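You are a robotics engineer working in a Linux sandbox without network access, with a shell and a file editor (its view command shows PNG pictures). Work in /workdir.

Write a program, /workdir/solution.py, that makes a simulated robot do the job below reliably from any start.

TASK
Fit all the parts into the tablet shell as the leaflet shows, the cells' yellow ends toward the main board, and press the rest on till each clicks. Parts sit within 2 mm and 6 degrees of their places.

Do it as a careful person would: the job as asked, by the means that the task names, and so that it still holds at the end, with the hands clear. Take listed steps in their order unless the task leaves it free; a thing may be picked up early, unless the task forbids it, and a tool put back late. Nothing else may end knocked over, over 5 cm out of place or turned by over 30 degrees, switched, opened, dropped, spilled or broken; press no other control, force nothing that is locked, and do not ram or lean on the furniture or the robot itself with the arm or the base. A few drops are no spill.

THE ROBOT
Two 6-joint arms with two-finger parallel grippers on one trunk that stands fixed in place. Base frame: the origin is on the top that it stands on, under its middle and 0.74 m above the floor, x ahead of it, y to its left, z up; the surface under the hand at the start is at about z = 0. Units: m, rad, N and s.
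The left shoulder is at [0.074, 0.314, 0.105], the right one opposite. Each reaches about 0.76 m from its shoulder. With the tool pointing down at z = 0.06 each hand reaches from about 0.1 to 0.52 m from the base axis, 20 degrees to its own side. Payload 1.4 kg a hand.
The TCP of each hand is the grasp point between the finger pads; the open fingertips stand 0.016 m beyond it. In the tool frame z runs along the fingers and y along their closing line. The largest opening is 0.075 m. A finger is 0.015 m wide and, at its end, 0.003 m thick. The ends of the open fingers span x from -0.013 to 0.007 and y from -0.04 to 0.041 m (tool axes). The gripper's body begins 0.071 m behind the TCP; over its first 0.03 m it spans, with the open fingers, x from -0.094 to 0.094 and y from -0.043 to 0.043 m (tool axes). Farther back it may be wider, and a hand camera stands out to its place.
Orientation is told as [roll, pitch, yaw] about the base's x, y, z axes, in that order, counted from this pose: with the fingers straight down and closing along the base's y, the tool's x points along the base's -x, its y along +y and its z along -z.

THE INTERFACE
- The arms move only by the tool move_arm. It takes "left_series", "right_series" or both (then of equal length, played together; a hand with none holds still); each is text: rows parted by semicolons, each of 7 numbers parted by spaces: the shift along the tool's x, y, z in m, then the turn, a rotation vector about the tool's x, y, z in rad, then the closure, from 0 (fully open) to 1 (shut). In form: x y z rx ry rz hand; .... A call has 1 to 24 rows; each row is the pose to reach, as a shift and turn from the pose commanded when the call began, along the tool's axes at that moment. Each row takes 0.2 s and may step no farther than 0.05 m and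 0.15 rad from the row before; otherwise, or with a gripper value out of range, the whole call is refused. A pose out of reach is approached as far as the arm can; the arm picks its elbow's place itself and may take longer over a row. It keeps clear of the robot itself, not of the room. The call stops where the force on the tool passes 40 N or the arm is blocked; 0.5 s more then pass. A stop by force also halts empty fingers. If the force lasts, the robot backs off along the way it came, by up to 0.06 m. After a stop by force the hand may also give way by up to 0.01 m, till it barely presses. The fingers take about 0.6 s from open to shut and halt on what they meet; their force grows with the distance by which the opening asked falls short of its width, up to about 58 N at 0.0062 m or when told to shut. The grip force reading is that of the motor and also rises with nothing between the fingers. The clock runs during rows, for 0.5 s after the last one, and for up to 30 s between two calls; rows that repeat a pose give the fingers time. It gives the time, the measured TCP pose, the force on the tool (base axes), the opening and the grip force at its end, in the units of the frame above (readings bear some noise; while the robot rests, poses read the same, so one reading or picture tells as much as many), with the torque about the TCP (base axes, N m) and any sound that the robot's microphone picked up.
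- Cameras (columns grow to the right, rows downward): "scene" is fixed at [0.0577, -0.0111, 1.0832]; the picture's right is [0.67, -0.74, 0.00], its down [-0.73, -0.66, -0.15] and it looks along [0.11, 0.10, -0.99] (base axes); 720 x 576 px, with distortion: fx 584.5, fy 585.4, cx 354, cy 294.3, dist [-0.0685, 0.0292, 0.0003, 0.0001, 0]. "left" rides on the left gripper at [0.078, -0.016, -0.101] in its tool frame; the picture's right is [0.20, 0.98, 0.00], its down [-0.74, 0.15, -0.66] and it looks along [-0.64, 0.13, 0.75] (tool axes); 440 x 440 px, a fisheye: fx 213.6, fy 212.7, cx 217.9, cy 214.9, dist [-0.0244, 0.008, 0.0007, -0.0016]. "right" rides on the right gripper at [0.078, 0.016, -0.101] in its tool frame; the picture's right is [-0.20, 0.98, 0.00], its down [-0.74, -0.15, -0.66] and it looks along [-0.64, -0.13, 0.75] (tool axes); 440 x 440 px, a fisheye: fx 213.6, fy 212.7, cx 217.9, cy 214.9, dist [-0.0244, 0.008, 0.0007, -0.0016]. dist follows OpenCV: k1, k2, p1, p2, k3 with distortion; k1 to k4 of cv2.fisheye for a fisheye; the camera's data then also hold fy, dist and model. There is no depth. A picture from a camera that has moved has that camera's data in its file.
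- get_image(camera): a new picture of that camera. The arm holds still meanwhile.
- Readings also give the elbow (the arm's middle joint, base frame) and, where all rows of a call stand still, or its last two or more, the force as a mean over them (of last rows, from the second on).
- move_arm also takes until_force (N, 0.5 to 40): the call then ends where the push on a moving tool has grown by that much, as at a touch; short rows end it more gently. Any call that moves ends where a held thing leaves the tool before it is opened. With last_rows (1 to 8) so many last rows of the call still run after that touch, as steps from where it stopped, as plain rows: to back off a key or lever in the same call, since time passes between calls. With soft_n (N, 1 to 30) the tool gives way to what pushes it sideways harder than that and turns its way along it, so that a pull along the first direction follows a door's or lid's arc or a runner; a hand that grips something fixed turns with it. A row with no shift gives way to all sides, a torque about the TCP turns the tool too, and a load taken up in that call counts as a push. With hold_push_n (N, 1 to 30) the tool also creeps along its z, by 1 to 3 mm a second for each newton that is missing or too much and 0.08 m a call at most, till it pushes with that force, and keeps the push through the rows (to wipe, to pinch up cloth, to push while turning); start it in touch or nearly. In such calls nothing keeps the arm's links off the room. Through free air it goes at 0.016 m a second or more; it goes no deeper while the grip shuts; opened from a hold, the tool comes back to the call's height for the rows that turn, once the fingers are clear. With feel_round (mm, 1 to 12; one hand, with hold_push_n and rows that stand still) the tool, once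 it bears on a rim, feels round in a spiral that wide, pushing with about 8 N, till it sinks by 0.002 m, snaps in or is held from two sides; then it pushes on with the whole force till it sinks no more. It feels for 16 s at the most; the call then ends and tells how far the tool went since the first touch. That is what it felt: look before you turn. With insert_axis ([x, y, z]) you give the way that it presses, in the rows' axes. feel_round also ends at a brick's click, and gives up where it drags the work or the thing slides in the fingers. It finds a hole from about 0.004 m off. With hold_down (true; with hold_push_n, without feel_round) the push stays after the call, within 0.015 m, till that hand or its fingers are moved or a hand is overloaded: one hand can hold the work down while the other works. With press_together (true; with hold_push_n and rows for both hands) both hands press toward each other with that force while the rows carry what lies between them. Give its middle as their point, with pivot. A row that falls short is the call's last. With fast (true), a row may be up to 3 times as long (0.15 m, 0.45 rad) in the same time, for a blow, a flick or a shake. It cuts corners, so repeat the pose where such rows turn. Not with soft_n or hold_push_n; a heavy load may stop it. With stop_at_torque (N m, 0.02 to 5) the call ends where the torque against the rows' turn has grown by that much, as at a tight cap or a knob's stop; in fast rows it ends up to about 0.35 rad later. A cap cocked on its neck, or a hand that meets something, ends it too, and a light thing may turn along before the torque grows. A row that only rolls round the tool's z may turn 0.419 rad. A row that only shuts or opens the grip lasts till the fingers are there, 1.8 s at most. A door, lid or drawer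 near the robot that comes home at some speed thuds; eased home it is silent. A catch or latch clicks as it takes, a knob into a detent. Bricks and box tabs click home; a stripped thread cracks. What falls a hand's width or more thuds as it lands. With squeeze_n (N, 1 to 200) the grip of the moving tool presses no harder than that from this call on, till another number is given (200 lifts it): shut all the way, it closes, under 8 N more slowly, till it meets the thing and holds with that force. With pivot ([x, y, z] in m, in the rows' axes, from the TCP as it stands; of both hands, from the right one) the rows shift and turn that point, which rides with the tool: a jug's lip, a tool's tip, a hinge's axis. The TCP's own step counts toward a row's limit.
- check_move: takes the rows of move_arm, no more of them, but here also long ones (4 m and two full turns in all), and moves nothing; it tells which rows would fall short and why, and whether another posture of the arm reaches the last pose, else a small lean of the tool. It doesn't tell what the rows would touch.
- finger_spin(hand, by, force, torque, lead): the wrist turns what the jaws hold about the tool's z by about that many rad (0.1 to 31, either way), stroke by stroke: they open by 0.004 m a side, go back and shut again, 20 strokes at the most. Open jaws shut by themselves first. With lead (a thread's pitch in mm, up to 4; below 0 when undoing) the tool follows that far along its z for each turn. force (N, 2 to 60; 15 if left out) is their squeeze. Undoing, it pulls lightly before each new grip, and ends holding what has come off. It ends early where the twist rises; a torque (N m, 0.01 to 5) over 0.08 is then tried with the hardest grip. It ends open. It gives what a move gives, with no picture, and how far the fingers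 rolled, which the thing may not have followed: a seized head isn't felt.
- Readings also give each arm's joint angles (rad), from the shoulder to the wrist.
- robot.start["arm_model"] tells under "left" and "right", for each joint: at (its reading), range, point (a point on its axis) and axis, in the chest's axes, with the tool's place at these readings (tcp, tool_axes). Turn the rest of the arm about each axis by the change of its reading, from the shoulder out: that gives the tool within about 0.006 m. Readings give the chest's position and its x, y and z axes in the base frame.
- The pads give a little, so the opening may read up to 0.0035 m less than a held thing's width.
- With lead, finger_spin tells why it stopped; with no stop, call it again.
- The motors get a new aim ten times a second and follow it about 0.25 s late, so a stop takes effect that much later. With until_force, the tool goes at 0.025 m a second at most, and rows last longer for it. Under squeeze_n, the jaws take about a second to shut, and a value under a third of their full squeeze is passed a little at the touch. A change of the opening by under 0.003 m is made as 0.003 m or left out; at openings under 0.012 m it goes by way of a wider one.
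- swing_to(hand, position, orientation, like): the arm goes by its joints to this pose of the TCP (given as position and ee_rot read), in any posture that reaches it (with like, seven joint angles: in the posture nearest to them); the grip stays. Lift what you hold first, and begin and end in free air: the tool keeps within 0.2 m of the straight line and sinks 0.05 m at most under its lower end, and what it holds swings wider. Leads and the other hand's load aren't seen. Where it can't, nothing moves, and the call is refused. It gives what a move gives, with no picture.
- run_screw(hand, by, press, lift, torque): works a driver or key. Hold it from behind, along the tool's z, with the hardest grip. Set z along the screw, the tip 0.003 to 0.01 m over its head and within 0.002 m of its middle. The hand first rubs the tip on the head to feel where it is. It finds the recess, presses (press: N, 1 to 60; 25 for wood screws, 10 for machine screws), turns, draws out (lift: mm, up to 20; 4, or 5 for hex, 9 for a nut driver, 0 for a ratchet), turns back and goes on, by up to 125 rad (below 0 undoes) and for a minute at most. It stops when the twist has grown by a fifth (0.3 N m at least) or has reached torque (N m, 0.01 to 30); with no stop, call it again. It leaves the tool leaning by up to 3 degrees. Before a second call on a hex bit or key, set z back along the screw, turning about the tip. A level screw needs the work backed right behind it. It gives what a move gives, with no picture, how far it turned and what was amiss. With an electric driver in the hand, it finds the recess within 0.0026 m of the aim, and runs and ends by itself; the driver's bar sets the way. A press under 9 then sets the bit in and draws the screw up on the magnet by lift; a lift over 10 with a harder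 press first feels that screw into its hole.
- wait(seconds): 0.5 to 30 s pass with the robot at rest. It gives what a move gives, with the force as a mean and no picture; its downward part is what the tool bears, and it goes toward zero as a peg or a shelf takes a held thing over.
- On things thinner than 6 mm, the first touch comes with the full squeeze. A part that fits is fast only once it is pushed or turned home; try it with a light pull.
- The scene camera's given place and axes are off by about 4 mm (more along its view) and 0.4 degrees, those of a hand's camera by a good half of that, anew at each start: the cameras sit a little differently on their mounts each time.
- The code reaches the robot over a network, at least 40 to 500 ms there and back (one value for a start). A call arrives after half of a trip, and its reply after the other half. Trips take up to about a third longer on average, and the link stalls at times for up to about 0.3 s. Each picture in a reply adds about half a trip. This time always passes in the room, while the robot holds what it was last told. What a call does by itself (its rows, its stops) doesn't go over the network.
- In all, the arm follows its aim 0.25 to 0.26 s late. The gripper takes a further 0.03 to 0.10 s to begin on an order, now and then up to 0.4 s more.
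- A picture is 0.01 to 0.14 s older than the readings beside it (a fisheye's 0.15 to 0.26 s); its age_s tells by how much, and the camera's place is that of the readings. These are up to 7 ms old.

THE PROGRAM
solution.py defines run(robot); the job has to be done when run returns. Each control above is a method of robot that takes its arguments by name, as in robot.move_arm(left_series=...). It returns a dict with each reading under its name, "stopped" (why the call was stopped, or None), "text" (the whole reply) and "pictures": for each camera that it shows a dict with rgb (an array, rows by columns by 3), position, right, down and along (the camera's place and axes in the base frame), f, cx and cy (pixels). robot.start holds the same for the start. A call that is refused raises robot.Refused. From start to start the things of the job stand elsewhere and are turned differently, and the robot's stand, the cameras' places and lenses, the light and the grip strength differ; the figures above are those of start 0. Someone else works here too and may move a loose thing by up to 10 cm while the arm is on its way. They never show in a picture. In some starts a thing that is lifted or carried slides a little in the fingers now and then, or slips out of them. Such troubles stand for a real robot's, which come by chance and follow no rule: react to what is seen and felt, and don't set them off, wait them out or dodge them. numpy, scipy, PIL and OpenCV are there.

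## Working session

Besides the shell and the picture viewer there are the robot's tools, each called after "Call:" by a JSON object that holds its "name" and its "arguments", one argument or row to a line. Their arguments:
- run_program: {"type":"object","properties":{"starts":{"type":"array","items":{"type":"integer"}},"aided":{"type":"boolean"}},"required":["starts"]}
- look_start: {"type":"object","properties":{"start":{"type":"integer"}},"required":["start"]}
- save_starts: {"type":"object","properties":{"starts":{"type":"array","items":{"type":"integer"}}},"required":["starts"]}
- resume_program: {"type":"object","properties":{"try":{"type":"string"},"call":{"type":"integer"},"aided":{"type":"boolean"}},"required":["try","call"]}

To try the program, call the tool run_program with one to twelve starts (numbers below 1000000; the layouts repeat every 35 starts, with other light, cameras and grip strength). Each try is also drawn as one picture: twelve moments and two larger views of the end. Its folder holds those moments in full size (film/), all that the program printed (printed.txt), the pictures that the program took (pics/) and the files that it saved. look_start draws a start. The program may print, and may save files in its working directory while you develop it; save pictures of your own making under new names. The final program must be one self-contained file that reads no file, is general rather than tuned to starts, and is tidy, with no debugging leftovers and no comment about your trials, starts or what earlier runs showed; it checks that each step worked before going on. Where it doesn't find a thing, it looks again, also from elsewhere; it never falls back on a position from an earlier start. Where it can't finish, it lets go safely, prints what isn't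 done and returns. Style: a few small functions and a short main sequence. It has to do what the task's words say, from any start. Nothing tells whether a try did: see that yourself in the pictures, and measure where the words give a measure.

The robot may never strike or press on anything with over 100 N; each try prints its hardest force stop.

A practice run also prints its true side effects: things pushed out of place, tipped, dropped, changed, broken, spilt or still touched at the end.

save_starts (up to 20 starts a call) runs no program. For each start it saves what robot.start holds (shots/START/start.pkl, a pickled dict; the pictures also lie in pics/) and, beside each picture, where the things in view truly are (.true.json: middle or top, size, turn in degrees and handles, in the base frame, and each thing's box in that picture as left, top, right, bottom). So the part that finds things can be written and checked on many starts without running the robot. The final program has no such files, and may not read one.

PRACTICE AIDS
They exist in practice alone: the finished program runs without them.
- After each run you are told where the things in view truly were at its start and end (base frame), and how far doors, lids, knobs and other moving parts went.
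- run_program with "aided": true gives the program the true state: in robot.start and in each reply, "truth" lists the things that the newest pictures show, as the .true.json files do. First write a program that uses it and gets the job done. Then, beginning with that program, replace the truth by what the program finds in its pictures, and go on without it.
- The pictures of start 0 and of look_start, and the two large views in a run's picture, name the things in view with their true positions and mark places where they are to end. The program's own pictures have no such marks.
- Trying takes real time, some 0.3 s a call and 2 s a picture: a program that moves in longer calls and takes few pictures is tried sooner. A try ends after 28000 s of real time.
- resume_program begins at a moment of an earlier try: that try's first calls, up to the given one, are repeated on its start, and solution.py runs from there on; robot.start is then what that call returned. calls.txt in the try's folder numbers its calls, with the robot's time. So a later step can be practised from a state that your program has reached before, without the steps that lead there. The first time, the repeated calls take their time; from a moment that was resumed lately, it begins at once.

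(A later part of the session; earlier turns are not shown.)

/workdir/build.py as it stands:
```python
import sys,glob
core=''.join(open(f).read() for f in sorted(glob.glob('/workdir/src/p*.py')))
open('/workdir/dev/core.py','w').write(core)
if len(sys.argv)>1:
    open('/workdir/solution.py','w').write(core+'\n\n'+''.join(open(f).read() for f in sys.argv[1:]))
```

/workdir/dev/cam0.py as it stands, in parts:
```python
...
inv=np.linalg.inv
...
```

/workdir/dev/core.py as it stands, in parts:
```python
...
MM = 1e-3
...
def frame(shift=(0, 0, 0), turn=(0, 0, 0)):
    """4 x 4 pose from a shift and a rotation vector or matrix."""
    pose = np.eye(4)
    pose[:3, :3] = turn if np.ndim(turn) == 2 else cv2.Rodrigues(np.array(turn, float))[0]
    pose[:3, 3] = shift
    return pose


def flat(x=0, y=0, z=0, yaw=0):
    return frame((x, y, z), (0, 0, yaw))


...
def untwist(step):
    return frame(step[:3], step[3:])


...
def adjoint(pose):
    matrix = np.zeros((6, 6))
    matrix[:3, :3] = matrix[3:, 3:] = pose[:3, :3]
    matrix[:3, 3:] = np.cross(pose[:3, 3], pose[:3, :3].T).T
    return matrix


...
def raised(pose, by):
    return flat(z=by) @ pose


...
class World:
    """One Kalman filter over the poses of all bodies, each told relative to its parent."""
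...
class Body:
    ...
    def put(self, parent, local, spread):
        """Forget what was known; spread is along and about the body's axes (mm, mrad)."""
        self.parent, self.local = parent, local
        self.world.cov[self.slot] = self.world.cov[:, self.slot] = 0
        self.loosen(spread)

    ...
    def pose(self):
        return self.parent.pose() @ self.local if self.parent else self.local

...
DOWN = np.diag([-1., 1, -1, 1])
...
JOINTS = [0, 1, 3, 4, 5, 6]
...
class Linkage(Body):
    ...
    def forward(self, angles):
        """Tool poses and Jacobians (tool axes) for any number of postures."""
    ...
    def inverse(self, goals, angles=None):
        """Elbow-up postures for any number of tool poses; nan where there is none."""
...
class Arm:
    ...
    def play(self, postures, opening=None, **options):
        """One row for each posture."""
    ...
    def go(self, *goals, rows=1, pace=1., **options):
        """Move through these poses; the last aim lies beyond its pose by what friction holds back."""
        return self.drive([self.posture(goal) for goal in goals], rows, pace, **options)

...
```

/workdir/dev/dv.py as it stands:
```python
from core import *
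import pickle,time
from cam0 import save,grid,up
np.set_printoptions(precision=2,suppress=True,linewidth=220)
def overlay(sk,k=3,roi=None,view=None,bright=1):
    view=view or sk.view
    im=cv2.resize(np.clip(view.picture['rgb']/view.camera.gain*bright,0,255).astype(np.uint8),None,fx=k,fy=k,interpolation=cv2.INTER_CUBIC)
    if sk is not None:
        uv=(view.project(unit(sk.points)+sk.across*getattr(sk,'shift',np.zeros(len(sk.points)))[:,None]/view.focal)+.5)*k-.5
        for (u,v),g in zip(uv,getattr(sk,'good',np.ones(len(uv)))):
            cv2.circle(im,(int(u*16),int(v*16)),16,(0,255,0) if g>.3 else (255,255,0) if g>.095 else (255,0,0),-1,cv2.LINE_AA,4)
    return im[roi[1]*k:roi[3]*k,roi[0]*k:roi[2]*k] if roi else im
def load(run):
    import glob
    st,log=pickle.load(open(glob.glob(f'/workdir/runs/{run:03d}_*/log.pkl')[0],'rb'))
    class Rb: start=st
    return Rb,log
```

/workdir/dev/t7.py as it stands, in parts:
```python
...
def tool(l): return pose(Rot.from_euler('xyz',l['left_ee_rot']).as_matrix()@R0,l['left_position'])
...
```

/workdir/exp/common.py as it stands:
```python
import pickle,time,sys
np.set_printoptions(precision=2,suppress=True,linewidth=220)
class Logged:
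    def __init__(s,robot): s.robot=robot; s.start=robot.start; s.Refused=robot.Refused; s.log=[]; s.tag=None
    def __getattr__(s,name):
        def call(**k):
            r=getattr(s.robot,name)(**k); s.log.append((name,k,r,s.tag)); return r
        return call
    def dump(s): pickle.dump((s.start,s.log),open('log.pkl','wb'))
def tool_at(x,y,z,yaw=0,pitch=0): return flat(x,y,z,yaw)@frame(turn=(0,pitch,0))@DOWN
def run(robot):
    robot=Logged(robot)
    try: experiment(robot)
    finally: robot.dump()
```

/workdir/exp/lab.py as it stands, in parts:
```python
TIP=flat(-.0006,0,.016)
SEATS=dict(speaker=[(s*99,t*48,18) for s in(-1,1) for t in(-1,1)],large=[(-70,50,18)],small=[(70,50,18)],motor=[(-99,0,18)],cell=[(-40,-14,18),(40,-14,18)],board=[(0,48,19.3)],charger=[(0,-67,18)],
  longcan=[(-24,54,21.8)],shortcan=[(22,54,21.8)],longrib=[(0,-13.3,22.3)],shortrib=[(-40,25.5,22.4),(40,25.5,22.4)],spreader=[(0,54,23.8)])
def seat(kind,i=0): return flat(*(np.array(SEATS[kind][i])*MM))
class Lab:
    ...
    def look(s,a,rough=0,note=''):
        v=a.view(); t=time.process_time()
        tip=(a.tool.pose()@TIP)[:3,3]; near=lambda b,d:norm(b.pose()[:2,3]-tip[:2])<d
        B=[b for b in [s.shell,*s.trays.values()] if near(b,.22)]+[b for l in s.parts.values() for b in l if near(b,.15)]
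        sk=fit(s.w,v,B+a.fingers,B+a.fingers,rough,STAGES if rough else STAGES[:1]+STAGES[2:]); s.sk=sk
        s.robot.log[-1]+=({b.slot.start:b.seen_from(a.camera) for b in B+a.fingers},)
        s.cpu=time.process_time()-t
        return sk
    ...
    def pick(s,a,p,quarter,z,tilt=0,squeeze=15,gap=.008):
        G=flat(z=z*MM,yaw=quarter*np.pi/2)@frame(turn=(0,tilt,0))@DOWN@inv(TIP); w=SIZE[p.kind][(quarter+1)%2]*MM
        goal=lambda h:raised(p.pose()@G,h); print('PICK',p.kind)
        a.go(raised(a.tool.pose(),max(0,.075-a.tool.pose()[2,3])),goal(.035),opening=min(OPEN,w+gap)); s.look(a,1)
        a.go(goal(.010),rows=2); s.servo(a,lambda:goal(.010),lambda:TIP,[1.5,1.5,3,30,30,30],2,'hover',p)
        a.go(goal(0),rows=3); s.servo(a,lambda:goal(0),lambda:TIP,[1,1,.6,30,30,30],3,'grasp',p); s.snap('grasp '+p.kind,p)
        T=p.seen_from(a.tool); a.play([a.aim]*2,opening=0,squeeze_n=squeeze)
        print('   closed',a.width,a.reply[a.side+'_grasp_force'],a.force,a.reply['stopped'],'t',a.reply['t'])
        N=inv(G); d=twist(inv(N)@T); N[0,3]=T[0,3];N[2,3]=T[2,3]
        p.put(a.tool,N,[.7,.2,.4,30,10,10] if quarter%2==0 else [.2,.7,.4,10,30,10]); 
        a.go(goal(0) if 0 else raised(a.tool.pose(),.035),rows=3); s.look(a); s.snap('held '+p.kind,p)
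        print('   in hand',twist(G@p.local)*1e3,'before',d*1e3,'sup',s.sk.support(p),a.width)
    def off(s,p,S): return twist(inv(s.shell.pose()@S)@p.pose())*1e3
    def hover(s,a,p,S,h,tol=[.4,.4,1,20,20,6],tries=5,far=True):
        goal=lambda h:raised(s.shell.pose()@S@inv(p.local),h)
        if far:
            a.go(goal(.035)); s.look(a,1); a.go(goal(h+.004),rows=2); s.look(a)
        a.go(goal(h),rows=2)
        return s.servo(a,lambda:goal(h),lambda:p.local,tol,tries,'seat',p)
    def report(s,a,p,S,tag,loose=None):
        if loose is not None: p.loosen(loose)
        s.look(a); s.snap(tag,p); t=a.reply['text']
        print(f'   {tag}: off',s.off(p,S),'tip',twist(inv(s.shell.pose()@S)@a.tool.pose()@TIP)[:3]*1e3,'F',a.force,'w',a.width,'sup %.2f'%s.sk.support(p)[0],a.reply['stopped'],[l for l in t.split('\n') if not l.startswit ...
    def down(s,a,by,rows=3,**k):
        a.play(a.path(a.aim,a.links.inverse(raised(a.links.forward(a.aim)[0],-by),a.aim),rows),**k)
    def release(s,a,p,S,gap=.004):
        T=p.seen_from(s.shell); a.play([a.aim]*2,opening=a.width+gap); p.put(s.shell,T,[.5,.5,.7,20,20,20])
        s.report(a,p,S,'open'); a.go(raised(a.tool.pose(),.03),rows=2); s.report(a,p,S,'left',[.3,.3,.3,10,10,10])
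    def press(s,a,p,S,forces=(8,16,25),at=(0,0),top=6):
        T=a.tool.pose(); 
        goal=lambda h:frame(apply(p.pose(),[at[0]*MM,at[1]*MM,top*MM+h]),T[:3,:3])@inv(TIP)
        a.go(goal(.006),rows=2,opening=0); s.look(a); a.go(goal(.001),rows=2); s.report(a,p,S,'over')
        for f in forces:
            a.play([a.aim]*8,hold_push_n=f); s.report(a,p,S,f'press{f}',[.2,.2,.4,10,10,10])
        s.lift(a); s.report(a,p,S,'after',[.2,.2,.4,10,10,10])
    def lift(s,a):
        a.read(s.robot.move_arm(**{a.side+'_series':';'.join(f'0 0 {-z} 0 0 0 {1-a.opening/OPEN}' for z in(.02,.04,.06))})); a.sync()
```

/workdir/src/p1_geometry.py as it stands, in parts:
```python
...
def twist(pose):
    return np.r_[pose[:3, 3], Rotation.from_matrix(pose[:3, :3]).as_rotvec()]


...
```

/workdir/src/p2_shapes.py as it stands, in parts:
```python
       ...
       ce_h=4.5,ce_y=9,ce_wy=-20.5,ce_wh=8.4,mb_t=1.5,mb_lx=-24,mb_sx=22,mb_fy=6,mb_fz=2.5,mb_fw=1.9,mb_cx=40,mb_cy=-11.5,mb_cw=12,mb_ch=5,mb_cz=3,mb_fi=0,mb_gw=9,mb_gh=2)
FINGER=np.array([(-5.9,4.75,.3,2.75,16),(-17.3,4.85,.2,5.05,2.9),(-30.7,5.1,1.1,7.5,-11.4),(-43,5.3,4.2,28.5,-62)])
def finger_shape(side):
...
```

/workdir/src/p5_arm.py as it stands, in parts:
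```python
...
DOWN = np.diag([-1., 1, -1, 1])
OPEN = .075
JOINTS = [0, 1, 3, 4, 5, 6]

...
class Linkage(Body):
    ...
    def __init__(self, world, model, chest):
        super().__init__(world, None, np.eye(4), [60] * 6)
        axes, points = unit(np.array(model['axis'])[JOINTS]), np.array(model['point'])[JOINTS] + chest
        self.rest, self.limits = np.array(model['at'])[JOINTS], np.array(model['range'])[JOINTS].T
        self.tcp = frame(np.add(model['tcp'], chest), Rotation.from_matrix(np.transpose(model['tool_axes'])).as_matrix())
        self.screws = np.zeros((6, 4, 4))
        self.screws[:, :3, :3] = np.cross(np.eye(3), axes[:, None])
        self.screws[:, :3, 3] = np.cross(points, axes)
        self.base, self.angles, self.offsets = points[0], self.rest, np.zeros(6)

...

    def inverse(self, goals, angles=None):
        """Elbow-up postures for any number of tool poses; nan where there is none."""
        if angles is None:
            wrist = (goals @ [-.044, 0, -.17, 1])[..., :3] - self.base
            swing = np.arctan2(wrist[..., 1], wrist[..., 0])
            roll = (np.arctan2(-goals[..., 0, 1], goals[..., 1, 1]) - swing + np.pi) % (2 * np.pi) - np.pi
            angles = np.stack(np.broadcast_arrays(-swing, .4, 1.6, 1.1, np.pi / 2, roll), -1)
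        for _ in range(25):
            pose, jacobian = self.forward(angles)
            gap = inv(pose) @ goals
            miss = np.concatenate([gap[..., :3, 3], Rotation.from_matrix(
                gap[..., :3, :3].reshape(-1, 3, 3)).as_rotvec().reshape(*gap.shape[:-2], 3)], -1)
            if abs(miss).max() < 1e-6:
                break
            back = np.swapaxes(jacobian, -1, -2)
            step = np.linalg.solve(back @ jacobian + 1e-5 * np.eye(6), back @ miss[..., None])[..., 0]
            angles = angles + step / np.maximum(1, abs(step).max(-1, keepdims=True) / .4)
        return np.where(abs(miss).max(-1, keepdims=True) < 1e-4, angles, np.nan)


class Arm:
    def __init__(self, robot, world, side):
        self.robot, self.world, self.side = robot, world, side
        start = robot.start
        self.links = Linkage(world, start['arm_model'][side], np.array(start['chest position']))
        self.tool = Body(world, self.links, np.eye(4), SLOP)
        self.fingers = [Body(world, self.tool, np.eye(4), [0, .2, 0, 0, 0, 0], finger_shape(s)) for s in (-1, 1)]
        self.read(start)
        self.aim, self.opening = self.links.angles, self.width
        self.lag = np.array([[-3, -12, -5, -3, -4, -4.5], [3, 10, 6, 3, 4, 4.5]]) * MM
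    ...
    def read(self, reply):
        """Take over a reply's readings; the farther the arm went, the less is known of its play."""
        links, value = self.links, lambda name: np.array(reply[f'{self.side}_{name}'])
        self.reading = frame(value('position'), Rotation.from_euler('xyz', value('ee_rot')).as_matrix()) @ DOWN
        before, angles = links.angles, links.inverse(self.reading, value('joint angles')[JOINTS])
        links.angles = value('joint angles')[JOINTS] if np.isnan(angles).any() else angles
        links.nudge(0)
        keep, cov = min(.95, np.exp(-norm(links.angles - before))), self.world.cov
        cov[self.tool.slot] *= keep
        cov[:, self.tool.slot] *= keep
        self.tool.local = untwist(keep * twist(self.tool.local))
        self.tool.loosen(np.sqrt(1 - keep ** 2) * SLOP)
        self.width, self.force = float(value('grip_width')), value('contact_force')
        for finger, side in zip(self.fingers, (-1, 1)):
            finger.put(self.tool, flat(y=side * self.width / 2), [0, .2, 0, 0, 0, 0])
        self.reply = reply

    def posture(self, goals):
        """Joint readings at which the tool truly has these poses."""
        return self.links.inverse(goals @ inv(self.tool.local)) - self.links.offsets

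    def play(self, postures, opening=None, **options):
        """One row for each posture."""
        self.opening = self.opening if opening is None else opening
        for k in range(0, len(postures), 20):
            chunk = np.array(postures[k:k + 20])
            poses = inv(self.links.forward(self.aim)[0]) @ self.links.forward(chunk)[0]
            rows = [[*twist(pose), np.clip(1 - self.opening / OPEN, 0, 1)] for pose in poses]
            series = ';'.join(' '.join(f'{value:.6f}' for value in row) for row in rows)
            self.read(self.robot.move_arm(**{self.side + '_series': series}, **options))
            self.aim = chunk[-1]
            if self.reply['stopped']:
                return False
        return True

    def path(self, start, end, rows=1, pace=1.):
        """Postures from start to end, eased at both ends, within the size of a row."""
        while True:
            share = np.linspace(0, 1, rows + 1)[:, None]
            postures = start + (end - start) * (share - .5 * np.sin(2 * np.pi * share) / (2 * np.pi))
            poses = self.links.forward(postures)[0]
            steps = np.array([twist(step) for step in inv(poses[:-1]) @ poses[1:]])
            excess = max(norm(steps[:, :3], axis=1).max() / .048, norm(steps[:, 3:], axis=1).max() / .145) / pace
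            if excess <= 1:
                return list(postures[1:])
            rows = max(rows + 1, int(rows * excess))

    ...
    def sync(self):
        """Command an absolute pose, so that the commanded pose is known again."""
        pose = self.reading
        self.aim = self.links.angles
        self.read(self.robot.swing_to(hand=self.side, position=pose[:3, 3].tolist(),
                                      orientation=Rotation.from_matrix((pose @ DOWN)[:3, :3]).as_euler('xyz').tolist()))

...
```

Call:
{"name": "run_program", "arguments": {
  "starts": [1]
}}

```text
start 1: the program ran to its end; ended at 211 s after 150 calls; force stops 0; side effects: none; picture: runs/009_start1/film.png
truly, at the start (base frame, m): battery cell middle [0.285, 0.42, 0.006], turned -137.0 degrees; battery cell middle [0.139, -0.042, 0.002], turned 135.0 degrees; main board middle [0.17, -0.222, 0.002], turned -104.0 degrees; short ribbon middle [0.262, -0.29, 0.013], turned -88.0 degrees; short ribbon middle [0.264, -0.334, 0.013], turned -88.0 degrees; speaker box middle [0.32, 0.311, 0.015], turned -90.0 degrees; speaker box middle [0.32, 0.267, 0.015], turned -90.0 degrees; speaker box middle [0.32, 0.223, 0.015], turned -90.0 degrees; speaker box middle [0.32, 0.179, 0.015], turned -90.0 degrees; large camera middle [0.25, 0.245, 0.015], turned -90.0 degrees; small camera middle [0.25, 0.195, 0.015], turned -90.0 degrees; vibration motor middle [0.25, 0.295, 0.014], turned -90.0 degrees; charging board middle [0.259, -0.224, 0.014], turned 92.0 degrees; long ribbon middle [0.399, -0.332, 0.013], turned -88.0 degrees; long shield can middle [0.329, -0.274, 0.013], turned -88.0 degrees; short shield can middle [0.327, -0.214, 0.013], turned -88.0 degrees
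truly, at the end (base frame, m): battery cell middle [0.285, 0.42, 0.006], turned -137.0 degrees; battery cell middle [0.139, -0.042, 0.002], turned 135.0 degrees; main board middle [0.17, -0.222, 0.002], turned -104.0 degrees; short ribbon middle [0.262, -0.29, 0.013], turned -88.0 degrees; short ribbon middle [0.264, -0.334, 0.013], turned -88.0 degrees; speaker box middle [0.32, 0.311, 0.015], turned -90.0 degrees; speaker box middle [0.32, 0.267, 0.015], turned -90.0 degrees; speaker box middle [0.32, 0.223, 0.015], turned -90.0 degrees; speaker box middle [0.32, 0.179, 0.015], turned -90.0 degrees; large camera middle [0.25, 0.245, 0.015], turned -90.0 degrees; small camera middle [0.25, 0.195, 0.015], turned -90.0 degrees; vibration motor middle [0.25, 0.295, 0.014], turned -90.0 degrees; charging board middle [0.259, -0.224, 0.014], turned 92.0 degrees; long ribbon middle [0.399, -0.332, 0.013], turned -88.0 degrees; long shield can middle [0.329, -0.274, 0.013], turned -88.0 degrees; short shield can middle [0.327, -0.214, 0.013], turned -88.0 degrees
all1 sd [0.62 0.62 0.76 0.8  2.25 2.76 1.64 2.64 3.95 3.54 1.67 2.81] first [-0.87 -0.42 -0.26] diff [0.62 0.44 0.9 ]
all4 sd [0.6  0.49 0.89 1.74 2.42 2.48 1.78 2.51 2.38 1.63 0.93 2.98] first [0.7  0.75 2.75] diff [0.62 0.41 0.95]
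all10 sd [0.74 0.59 0.59 2.23 2.59 1.01 1.59 1.41 2.92 1.23 2.33 1.87] first [1.17 0.8  0.71] diff [0.95 0.62 0.7 ]
dith sd [1.06 0.54 0.8  3.19 2.22 2.08 2.35 2.   2.55 1.31 1.41 1.1 ] first [ 0.08  0.65 -0.84] diff [1.19 0.65 0.77]
w1 sd [0.63 0.93 0.32 3.42 2.5  1.86 0.58 0.15 1.55 3.19 1.64 1.71] first [ 0.1  -0.75 -0.81] diff [0.67 0.8  0.25]
w5 sd [0.39 0.51 0.19 2.26 1.63 2.01 0.21 0.28 1.06 2.5  1.57 1.82] first [ 0.9   1.32 -0.44] diff [0.41 0.59 0.21]
wd sd [0.39 0.41 0.22 1.81 1.45 1.51 0.25 0.4  1.18 1.39 1.41 1.5 ] first [ 0.31  0.37 -0.26] diff [0.44 0.34 0.12]
```

```bash
cd /workdir/dev; cat > t18.py <<'E'
from dv import *
Rb,log=load(9); w=World(); a=Arm(Rb,w,'left'); L=a.links
C=None;out=[]
for n,k,r,*_ in log:
    if n=='swing_to' and k['hand']=='left': C=frame(k['position'],Rotation.from_euler('xyz',k['orientation']).as_matrix())@DOWN
    if n=='move_arm':
        row=np.array(k['left_series'].split(';')[-1].split(),float); C=C@untwist(row[:6]); q=np.array(r['left_joint angles'])[JOINTS]
        qc=L.inverse(C,q); T,J=L.forward(q); tau=J.T@np.r_[T[:3,:3].T@r['left_contact_force'],T[:3,:3].T@r['left_wrist_torque']]
        out.append((qc,q,tau,r['t']))
np.set_printoptions(precision=1)
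for i in list(range(23,33))+list(range(53,73)): print(i,(out[i][0]-out[53][0])*1e3,(out[i][0]-out[i][1])*1e3,round(out[i][3]-out[i-1][3],1))
E
python3 t18.py
```

```text
23 [ 3.1  4.4 -1.6  4.7 -0.8 -1.5] [-3.3  8.2  1.1 -4.6 -4.5 -5.5] 3.7
24 [-1.3  3.2 -2.9  5.5 -2.6  0.6] [-4.7 14.   1.9  3.1 -6.3 -7.4] 3.7
25 [ 2.2  5.4 -1.8  9.6  2.3  2.4] [-1.1  7.2  6.  -3.7 -5.4 -3.6] 3.7
26 [-3.2  5.2 -1.1  8.4  0.2  0.8] [-2.6 10.   5.7  0.1 -7.5 -5.2] 3.7
27 [ 2.1  2.  -5.6  7.3 -2.1  2.2] [-4.2 10.8 -2.8 -1.  -5.8 -8.8] 3.7
28 [ 0.9  2.9 -3.5  6.5 -0.5 -2.9] [-3.4  7.7  4.3  0.2 -6.2 -6.9] 3.7
29 [ 2.1  2.5 -4.1  2.7  0.5 -0.5] [-2.2  6.3  5.6 -1.6 -0.2 -6.5] 3.7
30 [ 0.4  2.3  1.9  7.4 -0.3 -2.9] [-2.9  9.   4.6 -1.9 -6.  -4.9] 3.6
31 [4.8 4.6 0.4 7.6 1.3 0.8] [-3.5  8.4  0.1 -0.7 -6.4 -7.2] 3.7
32 [ 2.7  2.4 -4.7  9.6 -4.4 -0.4] [ 1.4  7.2  2.1  0.3 -0.1 -2.4] 3.7
53 [0. 0. 0. 0. 0. 0.] [ 0.7 -2.2 -0.2 -9.3 -5.7 -2. ] 2.7
54 [-0.  -0.   0.   8.4 -1.  -0.9] [ 0.7 -2.2 -2.2 -5.  -1.7 -2.9] 2.7
55 [-0.   0.   0.   7.9 -2.1 -0.5] [ 0.7 -2.2 -2.2 -1.4 -4.8 -6.5] 2.7
56 [-0.   0.   0.   6.4 -2.7  0.7] [-1.3 -2.2 -4.2 -4.9 -5.4 -7.3] 2.7
57 [-0.  -0.   0.   6.8 -0.4 -0.5] [-3.3 -0.2 -0.2 -6.6 -8.1 -2.5] 2.9
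58 [-0.   0.  -0.   7.1  0.2 -0.6] [ 0.7 -0.2 -2.2 -1.3 -2.5 -6.6] 2.7
59 [-0.   0.  -0.   4.1 -2.6  0.5] [ 0.7 -2.2 -2.2 -4.2 -3.3 -7.5] 2.7
60 [-0.   0.  -0.   4.7 -0.9  0. ] [ 0.7 -2.2 -2.2 -1.6 -3.6 -4. ] 2.7
61 [-0.   0.  -0.  11.6 -1.3 -1.7] [ 0.7 -2.2 -0.2 -4.7 -4.  -5.7] 2.7
62 [-0.   0.  -0.   8.   1.2  2. ] [ 0.7 -2.2 -0.2  1.6 -4.5 -2. ] 2.7
63 [-0.   0.  -0.   6.8 -2.2 -1.9] [-1.3 -2.2  0.8 -4.6  1.2 -2.9] 3.5
64 [-0.   0.  -0.   9.2  0.2 -0.7] [-1.3 -2.2 -0.2 -0.2 -2.5  0.3] 3.5
65 [-0.   0.   0.   6.3  1.4  1.5] [ 0.7 -2.2 -2.2 -0.  -2.3 -2.5] 3.5
66 [-0.   0.  -0.   4.6 -2.3  0.3] [ 0.7 -2.2 -2.2 -3.8  2.1  1.3] 3.5
67 [-0.   0.  -0.   6.3 -2.5  0.8] [ 0.7 -2.2 -0.2 -2.   0.8 -0.2] 3.6
68 [-0.   0.  -0.   6.4  0.5  0.2] [-1.3 -2.2 -0.2  0.  -0.1 -0.8] 3.4
69 [-0.   0.  -0.   8.4 -1.2  1.2] [ 0.7 -2.2 -0.2 -2.9  0.1  0.2] 3.5
70 [-0.   0.   0.   9.4 -2.8  2.3] [-1.3 -2.2 -0.2 -4.   1.6  0.3] 3.5
71 [-0.  -0.   0.   9.7 -1.2 -5.9] [ 0.7 -2.2 -0.2  0.4  2.2  4.1] 3.5
72 [-0.  -0.   0.   9.1  1.5 -0.2] [ 2.7 -0.2 -0.2 -0.3  2.8  0.8] 3.5
```

```bash
cd /workdir; cat >> exp/lab.py <<'E'
    def fine(s,a,p,S,h,tol=(.25,.25,6),tries=8):
        for k in range(tries+1):
            s.look(a); e=s.off(p,raised(S,h)); print('   fine',e)
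            if (abs(e[[0,1,5]])<tol).all() or k==tries: return
            J=(adjoint(inv(p.pose())@a.links.pose())@a.links.basis)[[0,1,5]][:,3:]
            dq=np.r_[0,0,0,-np.linalg.solve(J,e[[0,1,5]]*MM)]
            way=np.sign(dq)*(abs(dq)>np.array([1,1,1,.0009,.001,tol[2]*.0006]))
            aim=a.links.angles+np.where(way==0,a.lag.mean(0),dq+a.lag[(way>0)*1,range(6)])
            a.play([(a.aim+aim)/2,aim])
    def drop(s,a,p,S,shift,h=.003,**k):
        S1=flat(*np.array(shift)*MM)@S
        s.hover(a,p,S1,h,[1.6,1.6,.7,20,20,20],3); s.fine(a,p,S1,h,**k); s.release(a,p,S)
E
sed -i 's/            a.play(\[a.aim\]\*8,hold_push_n=f); s.report(a,p,S,f.press{f}.,\[.2,.2,.4,10,10,10\])/&\n            if "snap" in a.reply["text"]: break/; s/s.lift(a); s.report(a,p,S,.after.,\[.2,.2,.4,10,10,10\])/s.lift(a); s.report(a,p,S,"after",[1,1,1,30,30,30])/; s/goal(.001),rows=2); s.report(a,p,S,.over.)/goal(.003),rows=2)/' exp/lab.py
cat > exp/e4.py <<'E'
def experiment(robot):
    s=Lab(robot); L=s.L; P=s.parts
    L.go(tool_at(.3,.28,.09))
    for p,S,q,z,shift,top in ((P['speaker'][3],seat('speaker',0),1,2.5,(.8,0),6),(P['speaker'][2],seat('speaker',1),1,2.5,(1.3,0),6),(P['speaker'][1],seat('speaker',2),1,2.5,(1,1),6),
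        (P['large'][0],seat('large'),1,2.5,(0,0),6.5),(P['small'][0],seat('small'),1,2.5,(1,0),6),(P['motor'][0],seat('motor'),1,2,(0,0),4)):
        s.pick(L,p,q,z); s.drop(L,p,S,shift); s.press(L,p,S,(15,28),top=top)
E
python3 build.py exp/common.py exp/lab.py exp/e4.py
```

```text
(no output)
```

Call:
{"name": "run_program", "arguments": {
  "starts": [1]
}}

```text
start 1: the program crashed; ended at 180 s after 176 calls; force stops 0; side effects: tb selfie is still touched; picture: runs/010_start1/film.png
truly, at the start (base frame, m): battery cell middle [0.285, 0.42, 0.006], turned -137.0 degrees; battery cell middle [0.139, -0.042, 0.002], turned 135.0 degrees; main board middle [0.17, -0.222, 0.002], turned -104.0 degrees; short ribbon middle [0.262, -0.29, 0.013], turned -88.0 degrees; short ribbon middle [0.264, -0.334, 0.013], turned -88.0 degrees; speaker box middle [0.32, 0.311, 0.015], turned -90.0 degrees; speaker box middle [0.32, 0.267, 0.015], turned -90.0 degrees; speaker box middle [0.32, 0.223, 0.015], turned -90.0 degrees; speaker box middle [0.32, 0.179, 0.015], turned -90.0 degrees; large camera middle [0.25, 0.245, 0.015], turned -90.0 degrees; small camera middle [0.25, 0.195, 0.015], turned -90.0 degrees; vibration motor middle [0.25, 0.295, 0.014], turned -90.0 degrees; charging board middle [0.259, -0.224, 0.014], turned 92.0 degrees; long ribbon middle [0.399, -0.332, 0.013], turned -88.0 degrees; long shield can middle [0.329, -0.274, 0.013], turned -88.0 degrees; short shield can middle [0.327, -0.214, 0.013], turned -88.0 degrees
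truly, at the end (base frame, m): battery cell middle [0.285, 0.42, 0.006], turned -137.0 degrees; battery cell middle [0.139, -0.042, 0.002], turned 135.0 degrees; main board middle [0.17, -0.222, 0.002], turned -104.0 degrees; short ribbon middle [0.262, -0.29, 0.013], turned -88.0 degrees; short ribbon middle [0.264, -0.334, 0.013], turned -88.0 degrees; speaker box middle [0.32, 0.311, 0.015], turned -90.0 degrees; speaker box middle [0.267, -0.109, 0.021], turned -90.0 degrees; speaker box middle [0.363, 0.089, 0.021], turned -89.0 degrees; speaker box middle [0.267, 0.089, 0.021], turned -90.0 degrees; large camera middle [0.365, 0.06, 0.021], turned -89.0 degrees; small camera middle [0.25, 0.195, 0.049], turned -90.0 degrees; vibration motor middle [0.25, 0.295, 0.014], turned -90.0 degrees; charging board middle [0.259, -0.224, 0.014], turned 92.0 degrees; long ribbon middle [0.399, -0.332, 0.013], turned -88.0 degrees; long shield can middle [0.329, -0.274, 0.013], turned -88.0 degrees; short shield can middle [0.327, -0.214, 0.013], turned -88.0 degrees
in hand [-0.02  0.78 -0.09  0.12 -3.53 -0.01] before [-0.36  0.32 -0.21  0.59  1.68  3.04] sup (np.float64(0.375), np.int64(31)) 0.0101
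  r = _umath_linalg.det(a, signature=signature)
Traceback (most recent call last):
  File "solution.py", line 619, in run
    try: experiment(robot)
         ~~~~~~~~~~^^^^^^^
  File "solution.py", line 718, in experiment
    s.pick(L,p,q,z); s.drop(L,p,S,shift); s.press(L,p,S,(15,28),top=top)
                     ~~~~~~^^^^^^^^^^^^^
  File "solution.py", line 712, in drop
    s.hover(a,p,S1,h,[1.6,1.6,.7,20,20,20],3); s.fine(a,p,S1,h,**k); s.release(a,p,S)
    ~~~~~~~^^^^^^^^^^^^^^^^^^^^^^^^^^^^^^^^^^
  File "solution.py", line 679, in hover
    a.go(goal(.035)); s.look(a,1); a.go(goal(h+.004),rows=2); s.look(a)
    ~~~~^^^^^^^^^^^^
  File "solution.py", line 578, in go
    return self.drive([self.posture(goal) for goal in goals], rows, pace, **options)
           ~~~~~~~~~~^^^^^^^^^^^^^^^^^^^^^^^^^^^^^^^^^^^^^^^^^^^^^^^^^^^^^^^^^^^^^^^
  File "solution.py", line 587, in drive
    postures += self.path(postures[-1], target, rows, pace)
                ~~~~~~~~~^^^^^^^^^^^^^^^^^^^^^^^^^^^^^^^^^^
  File "solution.py", line 570, in path
    steps = np.array([twist(step) for step in inv(poses[:-1]) @ poses[1:]])
                      ~~~~~^^^^^^
  File "solution.py", line 24, in twist
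    return np.r_[pose[:3, 3], Rotation.from_matrix(pose[:3, :3]).as_rotvec()]
                              ~~~~~~~~~~~~~~~~~~~~^^^^^^^^^^^^^^
  File "scipy/spatial/transform/_rotation.pyx", line 1159, in scipy.spatial.transform._rotation.Rotation.from_matrix
numpy.linalg.LinAlgError: SVD did not converge
```

```bash
cd /workdir; grep -v "err \[" runs/010_start1/printed.txt | head -75 | cut -c1-150 | sed 's/np.float64//;s/np.int64//'
```

```text
PICK speaker
   closed 0.0192 13.0 [ 1.4 -0.4 -0.3] None t 17.3
   in hand [-0.03 -0.51 -0.54 -8.62 -0.06 -1.47] before [-0.36 -0.39 -0.14 -1.65  1.81 -0.88] sup ((0.9242424242424242), (65)) 0.019
   fine [ 0.52  0.64  0.61  2.1  -0.77 -0.84]
   fine [ 0.11  0.08  0.72  0.82  0.05 -1.53]
   open: off [  0.39  -0.54   2.07 -14.84 -11.22   2.8 ] tip [0.93 0.54 6.94] F [ 0.3 -1.   0.6] w 0.0234 sup 0.66 None []
   left: off [  0.34  -0.42   1.87 -22.88  -8.77   1.79] tip [ 0.27 -0.16 36.54] F [-0.4  0.2 -1.2] w 0.0234 sup 0.80 None []
   press15: off [  0.34  -0.23   1.1  -17.14  -2.74   2.56] tip [1.35 0.59 7.58] F [ 2.2  1.1 13. ] w 0.0 sup 0.68 None []
   press28: off [  0.16  -0.26   0.38 -14.87  -0.32   4.57] tip [1.2  0.66 6.7 ] F [ 0.8  2.9 25.9] w 0.0 sup 0.70 None ['heard: snap']
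   after: off [  0.13  -0.05   0.07 -12.97   3.53   3.81] tip [-2.67 -3.6  19.39] F [0.5 0.  0.2] w 0.0 sup 0.75 None []
PICK speaker
   closed 0.0196 13.6 [ 0.6 -0.3  2.2] None t 50.1
   in hand [ -0.16   1.77  -0.28  -4.13 -17.13  -2.44] before [-0.62  0.62 -0.5  -2.95  1.44 -2.19] sup ((0.9538461538461539), (64))
   fine [-0.37 -0.21 -0.67 -0.45  0.45  3.95]
   fine [-0.28  0.26 -0.73  2.06 -0.23  0.3 ]
   fine [-0.04  0.61 -0.71  4.08 -0.38  0.43]
   fine [-0.7  -0.63 -0.58 -0.97  2.84  0.94]
   fine [-0.3   0.03 -0.15  1.93  1.37  1.43]
   fine [ 0.03  0.55 -0.91  5.19 -0.08  1.63]
   fine [-0.64 -0.81 -0.66 -0.6   2.32  1.96]
   fine [ 0.38  1.07 -0.91  7.39 -2.78  2.12]
   fine [ 0.08 -0.23 -0.68  2.19 -2.83  2.41]
   open: off [  0.24  -0.33   1.95 -13.01 -18.68   6.39] tip [ 1.44 -1.68  4.79] F [0.7 0.1 0.1] w 0.0234 sup 0.68 None []
   left: off [  0.14  -0.16   1.78 -18.08 -15.04   5.78] tip [ 1.   -2.36 31.27] F [ 0.3  0.7 -0.3] w 0.0234 sup 0.83 None []
   press15: off [  0.35  -0.14   1.14 -12.34  -9.5    7.66] tip [0.76 0.83 7.8 ] F [ 1.2  0.3 12.4] w 0.0 sup 0.57 None []
   press28: off [ 0.25 -0.21  0.35 -8.46 -6.26  7.9 ] tip [0.64 0.82 6.84] F [ 0.3  1.7 22.6] w 0.0 sup 0.64 None ['heard: snap']
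   after: off [ 0.18 -0.19  0.11 -7.32 -1.75  5.54] tip [-3.01 -1.38 13.39] F [ 1.2 -0.8  0.6] w 0.0 sup 0.77 None []
PICK speaker
   closed 0.0196 14.3 [-0.5  0.2  0.4] None t 97.2
   in hand [ -0.06  -0.92  -0.61  -0.86 -14.83   1.77] before [ 0.78 -0.41 -0.36  0.55 -3.34 -1.7 ] sup ((0.7971014492753623), (68))
   fine [-0.11 -0.18  1.5  -0.23 -0.35 -0.46]
   open: off [  0.1   -0.42   1.91 -19.82  -9.64  -7.21] tip [0.61 1.54 8.01] F [-1.1  2.6 -1.3] w 0.0234 sup 0.70 None []
   left: off [ -0.04  -0.2    1.63 -32.94  -6.65  -6.34] tip [ 2.98  2.95 38.72] F [-2.2  4.  -1. ] w 0.0234 sup 0.85 None []
   press15: off [  0.24   0.05   0.72 -22.33   1.11  -5.41] tip [0.75 0.85 7.33] F [ 1.3  0.  10.2] w 0.0 sup 0.73 None []
   press28: off [  0.03   0.01   0.05 -18.89   0.    -7.17] tip [0.46 1.01 6.28] F [-0.1  3.2 20. ] w 0.0 sup 0.80 None ['heard: snap']
   after: off [ -0.11   0.34  -0.68 -22.86   2.74 -11.02] tip [ 1.56 -0.29  7.58] F [ 1.7 -4.1  0.9] w 0.0 sup 0.77 None []
PICK large
   closed 0.0143 12.7 [0.  0.4 0.9] None t 140.2
   in hand [ 0.01  0.72  0.24 -1.3  -0.83  0.94] before [ 0.14  0.38  0.09  1.35 -1.05  0.12] sup ((0.4634146341463415), (40)) 0.014
   fine [-0.24  0.63 -0.18  5.67 -2.05 -1.26]
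   fine [-0.24  0.07 -0.09  3.08 -1.46 -1.57]
   open: off [-0.28 -0.24  2.36  7.4   1.81 -4.84] tip [-0.03 -0.79  5.1 ] F [-0.8  0.9 -1.2] w 0.0182 sup 0.11 None []
   left: off [-0.12 -0.23  2.31  3.85 -1.03 -4.28] tip [-0.48 -1.21 32.37] F [ 1.2  0.3 -0.8] w 0.0182 sup 0.58 None []
   press15: off [  0.11  -0.31   2.02   8.75   2.52 -15.57] tip [ 0.79 -0.13  8.25] F [ 0.9 -0.4 12.1] w 0.0 sup 0.36 None []
   press28: off [  0.25  -0.44   1.86  15.35   3.46 -16.32] tip [0.59 0.17 7.43] F [ 0.   1.8 22.5] w 0.0 sup 0.46 None ['heard: snap']
   after: off [ 0.23 -0.37  1.82 17.91  0.2  -8.35] tip [-3.11 -0.82 14.17] F [-0.1 -0.4 -0.2] w 0.0 sup 0.48 None []
PICK small
   closed 0.0101 22.7 [ 0.5 -0.2  0.2] None t 177.7
   in hand [-0.02  0.78 -0.09  0.12 -3.53 -0.01] before [-0.36  0.32 -0.21  0.59  1.68  3.04] sup ((0.375), (31)) 0.0101
numpy/linalg/_linalg.py:2431: RuntimeWarning: invalid v
  r = _umath_linalg.det(a, signature=signature)
Traceback (most recent call last):
  File "solution.py", line 619, in run
    try: experiment(robot)
         ~~~~~~~~~~^^^^^^^
  File "solution.py", line 718, in experiment
    s.pick(L,p,q,z); s.drop(L,p,S,shift); s.press(L,p,S,(15,28),top=top)
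                     ~~~~~~^^^^^^^^^^^^^
  File "solution.py", line 712, in drop
    s.hover(a,p,S1,h,[1.6,1.6,.7,20,20,20],3); s.fine(a,p,S1,h,**k); s.release(a,p,S)
    ~~~~~~~^^^^^^^^^^^^^^^^^^^^^^^^^^^^^^^^^^
  File "solution.py", line 679, in hover
    a.go(goal(.035)); s.look(a,1); a.go(goal(h+.004),rows=2); s.look(a)
    ~~~~^^^^^^^^^^^^
  File "solution.py", line 578, in go
    return self.drive([self.posture(goal) for goal in goals], rows, pace, **options)
           ~~~~~~~~~~^^^^^^^^^^^^^^^^^^^^^^^^^^^^^^^^^^^^^^^^^^^^^^^^^^^^^^^^^^^^^^^
  File "solution.py", line 587, in drive
    postures += self.path(postures[-1], target, rows, pace)
                ~~~~~~~~~^^^^^^^^^^^^^^^^^^^^^^^^^^^^^^^^^^
  File "solution.py", line 570, in path
```

```bash
cd /workdir
python3 - <<'E'
s=open('src/p1_geometry.py').read()
s=s.replace("""    return np.r_[pose[:3, 3], Rotation.from_matrix(pose[:3, :3]).as_rotvec()]
""","""    \"\"\"Shift and rotation vector of any number of poses.\"\"\"
    turn = Rotation.from_matrix(pose[..., :3, :3].reshape(-1, 3, 3)).as_rotvec()
    return np.concatenate([pose[..., :3, 3], turn.reshape(*pose.shape[:-2], 3)], -1)
""")
open('src/p1_geometry.py','w').write(s)
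s=open('src/p2_shapes.py').read()
s=s.replace("FINGER=np.array([(-5.9,4.75,.3,2.75,16),(-17.3,4.85,.2,5.05,2.9),(-30.7,5.1,1.1,7.5,-11.4),(-43,5.3,4.2,28.5,-62)])",
"FINGER=np.array([(-5.3,5.35,.3,2.75,-.8),(-16.7,5.45,.2,5.05,-13.9),(-30.1,5.7,1.1,7.5,-28.2),(-42.4,5.9,4.2,28.5,-78.8)])")
open('src/p2_shapes.py','w').write(s)
s=open('src/p5_arm.py').read()
s=s.replace("OPEN = .075\n","TIP = flat(0, 0, .017)\nOPEN = .075\n")
s=s.replace("Rotation.from_matrix(np.transpose(model['tool_axes'])).as_matrix())\n","Rotation.from_matrix(np.transpose(model['tool_axes'])).as_matrix()) @ TIP\n")
a=s.index("    def inverse(");b=s.index("class Arm:")
s=s[:a]+'''    def inverse(self, goals, angles=None):
        """Joint readings that bring the fingertips to any number of poses, and what they miss them by.

        Where a joint meets its limit, the orientation gives way and not the position."""
        if angles is None:
            wrist = (goals @ [-.044, 0, -.187, 1])[..., :3] - self.base
            swing = np.arctan2(wrist[..., 1], wrist[..., 0])
            roll = (np.arctan2(-goals[..., 0, 1], goals[..., 1, 1]) - swing + np.pi) % (2 * np.pi) - np.pi
            angles = np.stack(np.broadcast_arrays(-swing, .4, 1.6, 1.1, np.pi / 2, roll), -1)
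        low, high, weight = self.limits[0] + MARGIN, self.limits[1] - MARGIN, np.repeat([1, .03], 3)
        for _ in range(25):
            angles = np.clip(angles, low, high)
            pose, jacobian = self.forward(angles + self.offsets)
            miss, free = twist(inv(pose) @ goals), True
            for _ in range(2):
                back = np.swapaxes(jacobian * weight[:, None] * free, -1, -2)
                normal = back @ np.swapaxes(back, -1, -2) + 1e-6 * np.eye(6)
                step = np.linalg.solve(normal, back @ (miss * weight)[..., None])[..., 0]
                free = np.where(step > 0, angles < high, angles > low)[..., None, :]
            if abs(step).max() < 1e-5:
                break
            angles = angles + step / np.maximum(1, abs(step).max(-1, keepdims=True) / .4)
        return np.clip(angles, low, high), miss


MARGIN = .12


'''+s[b:]
s=s.replace(".as_matrix()) @ DOWN\n        before, angles = links.angles, links.inverse(self.reading, value('joint angles')[JOINTS])\n        links.angles = value('joint angles')[JOINTS] if np.isnan(angles).any() else angles\n",
""".as_matrix()) @ DOWN @ TIP
        before, angles = links.angles, value('joint angles')[JOINTS]
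        pose, jacobian = links.forward(angles)
        links.angles = angles + np.linalg.lstsq(jacobian, twist(inv(pose) @ self.reading), .01)[0] / 2
""")
s=s.replace("return self.links.inverse(goals @ inv(self.tool.local)) - self.links.offsets","return self.links.inverse(goals @ inv(self.tool.local))[0]")
s=s.replace("poses = inv(self.links.forward(self.aim)[0]) @ self.links.forward(chunk)[0]","poses = TIP @ inv(self.links.forward(self.aim)[0]) @ self.links.forward(chunk)[0] @ inv(TIP)")
s=s.replace("""            poses = self.links.forward(postures)[0]
            steps = np.array([twist(step) for step in inv(poses[:-1]) @ poses[1:]])""","""            poses = self.links.forward(postures)[0] @ inv(TIP)
            steps = twist(inv(poses[:-1]) @ poses[1:])""")
s=s.replace("        pose = self.reading\n","        pose = self.links.forward(self.links.angles)[0] @ inv(TIP)\n")
open('src/p5_arm.py','w').write(s)
s=open('exp/lab.py').read()
s=s.replace("TIP=flat(-.0006,0,.016)\n","I4=np.eye(4)\n").replace("@inv(TIP)","").replace("@TIP","").replace("lambda:TIP","lambda:I4")
s=s.replace("longcan=[(-24,54,21.8)]","longcan=[(-24,54,21.8)]")
s=s.replace("a.play(a.path(a.aim,a.links.inverse(raised(a.links.forward(a.aim)[0],-by),a.aim),rows),**k)","a.play(a.path(a.aim,a.links.inverse(raised(a.links.forward(a.aim+a.links.offsets)[0],-by),a.aim)[0],rows),**k)")
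s=s.replace("max(0,.075-a.tool.pose()[2,3])","max(0,.06-a.tool.pose()[2,3])")
s=s.replace("for z in(.02,.04,.06))})); a.sync()","for z in(.03,.06,.075))})); a.sync()")
s=s.replace("goal(.003),rows=2)","goal(.002),rows=2)")
s=s.replace("""s.hover(a,p,S1,h,[1.6,1.6,.7,20,20,20],3); s.fine(a,p,S1,h,**k)""","""s.hover(a,p,S1,h,[1.6,1.6,.7,30,30,20],2); s.fine(a,p,S1,h,(.4,.4,10),4)""")
s=s.replace("            s.look(a); e=s.off(p,raised(S,h)); print('   fine',e)","            if k: s.look(a)\n            e=s.off(p,raised(S,h)); print('   fine',e)")
s=s.replace("for l in t.split('\\n') if","for l in t.split('\\n') if 'went since' not in l and")
open('exp/lab.py','w').write(s)
E
cat > exp/e5.py <<'E'
def experiment(robot):
    s=Lab(robot); L,R=s.L,s.R; P=s.parts
    L.go(tool_at(.3,.28,.09))
    for q4 in (1.4,1.44,1.47,1.5,1.52):
        q=L.aim.copy(); q[3]=q4; L.play(L.path(L.aim,q)); print(q4,L.links.angles,'reach' in L.reply['text'])
    L.sync(); L.go(tool_at(.25,.35,.09))
    R.go(tool_at(.25,-.25,.08))
    for p,S,q,z,ats,top in ((P['board'][0],seat('board'),2,.3,[(0,0),(-45,4),(45,4)],1.5),(P['charger'][0],seat('charger'),0,0,[(-9,0)],1.5),(P['cell'][0],seat('cell',1),3,1.5,[(0,0)],4.5),
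        (P['longcan'][0],seat('longcan'),2,0,[(0,0)],2),(P['shortcan'][0],seat('shortcan'),2,0,[(0,0)],2),
        (P['longrib'][0],seat('longrib'),1,-.5,[(0,50),(0,-50)],2),(P['shortrib'][0],seat('shortrib',1),1,-.5,[(0,11),(0,-11)],2),(P['spreader'][0],seat('spreader'),2,-1,[(0,0),(-24,0),(22,0)],1)):
      try:
        if p.kind=='charger':
            print('skip charger'); continue
        s.pick(R,p,q,z); s.drop(R,p,S,(0,0),.004)
        for at in ats:
            s.press(R,p,S,(10,20,30),at,top)
            if p.kind=='board' and 'snap' in str([l[2].get('text') for l in robot.log[-8:]]): break
      except Exception as e: print('FAILED',repr(e))
E
python3 - <<'E'
s=open('/workdir/exp/e5.py').read()
s=s.replace("""        if p.kind=='charger':
            print('skip charger'); continue
        s.pick""","""        if p.kind=='charger':
            s.pick(R,p,0,0); T=flat(.2,-.2,0,np.radians(5)); goal=lambda h:raised(T@inv(p.local),h)
            R.go(goal(.03)); s.look(R,1); R.go(goal(.002),rows=3); s.look(R); R.play([R.aim]*2,opening=.024); p.put(None,T,[2,2,.5,10,10,30]); R.go(goal(.03)); s.look(R,1); q=2
            S=seat('charger'); q=2; z=.3
        s.pick""")
open('/workdir/exp/e5.py','w').write(s)
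E
python3 build.py exp/common.py exp/lab.py exp/e5.py; cd dev; python3 -c "
from dv import *
Rb,log=load(10); w=World(); a=Arm(Rb,w,'right'); a.links.offsets=np.array([.036,-.045,.04,-.048,0,.043])
def T(x,y,z,yaw): return flat(x,y,z,np.radians(yaw))@DOWN
for n,g in dict(board=T(.17,-.222,0,76),bseat=T(.359,-.0085,.02,90),ch=T(.259,-.224,.012,92),mid=T(.2,-.2,0,5),mid2=T(.2,-.2,0,185),chs=T(.244,-.0085,.02,90),chs0=T(.244,-.0085,.02,-90),ch2=T(.259,-.224,.012,-88),cell=T(.139,-.042,0,45),cs=T(.297,-.048,.02,180),c2=T(.139,-.042,0,135),cs2=T(.297,-.048,.02,-90),c3=T(.139,-.042,0,135+180),cs3=T(.297,-.048,.02,90),c4=T(.139,-.042,0,225),cs4=T(.297,-.048,.02,0),can=T(.365,.015,.022,90),canh=T(.365,.015,.06,90),lr=T(.399,-.332,.012,2)).items():
    q,m=a.links.inverse(g); print(n,q,m*1e3)
"
```

```text
board [ 0.75 -0.27  2.49  0.98  1.57 -0.58] [-0. -0. -0. -0.  0.  0.]
bseat [0.26 1.35 1.01 1.42 0.15 1.94] [  -60.64   -87.8      8.62 -1394.54  1160.81  1962.64]
ch [-0.77  1.01  2.68  1.32  0.15  1.94] [    0.3     -0.13     2.12 -1118.58  1162.32   232.62]
mid [ 0.48 -0.09  2.36  0.93  1.57  0.38] [-0. -0. -0.  0.  0.  0.]
mid2 [-0.58 -0.48  2.93  0.96  0.84  1.94] [   3.68   -1.65    3.71 -621.55 -442.27  423.8 ]
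chs [ 0.12  0.49  2.93 -0.34  0.21  1.94] [   51.54    64.05    70.18 -1588.91   339.35  2514.39]
chs0 [0.75 0.32 1.87 1.04 1.37 1.94] [   0.88   -0.39    0.19 -142.28 -142.71  367.21]
ch2 [ 0.12 -0.15  2.35  0.99  1.57  1.65] [ 0.  0. -0.  0. -0.  0.]
cell [1.17 0.27 1.97 0.95 1.57 0.38] [-0.  0. -0.  0.  0. -0.]
cs [0.25 0.8  1.7  1.42 0.64 1.94] [   -5.2    -12.74     3.19 -1135.33   240.65   951.84]
c2 [ 0.2   0.65  2.93 -0.09  0.15  1.94] [   36.95    17.32    41.32 -1563.02   351.98  1409.32]
cs2 [0.6  0.31 1.86 1.03 1.45 1.94] [  0.53  -0.23   0.07 -70.41 -95.56 222.21]
c3 [1.08 0.07 2.21 0.92 1.57 1.86] [ 0.  0. -0.  0. -0. -0.]
cs3 [0.19 1.17 1.65 1.42 0.15 1.94] [  -52.47   -68.48     7.91 -1061.49  1368.02  1596.63]
c4 [ 0.6  -0.11  2.93 -0.11  0.84  1.94] [   6.69    1.63    4.99 -269.16 -830.27 1143.64]
cs4 [0.69 0.49 1.59 1.11 1.57 0.69] [-0.  0. -0.  0.  0. -0.]
can [0.31 1.44 0.75 1.42 0.15 1.94] [  -61.48   -96.2      9.16 -1518.64  1093.04  2105.64]
canh [0.31 1.33 0.79 1.42 0.15 1.94] [  -61.87   -98.67     9.07 -1577.16  1041.23  2148.82]
lr [-0.12  0.52  1.57  1.1   1.57 -0.16] [-0.  0. -0. -0.  0. -0.]
```

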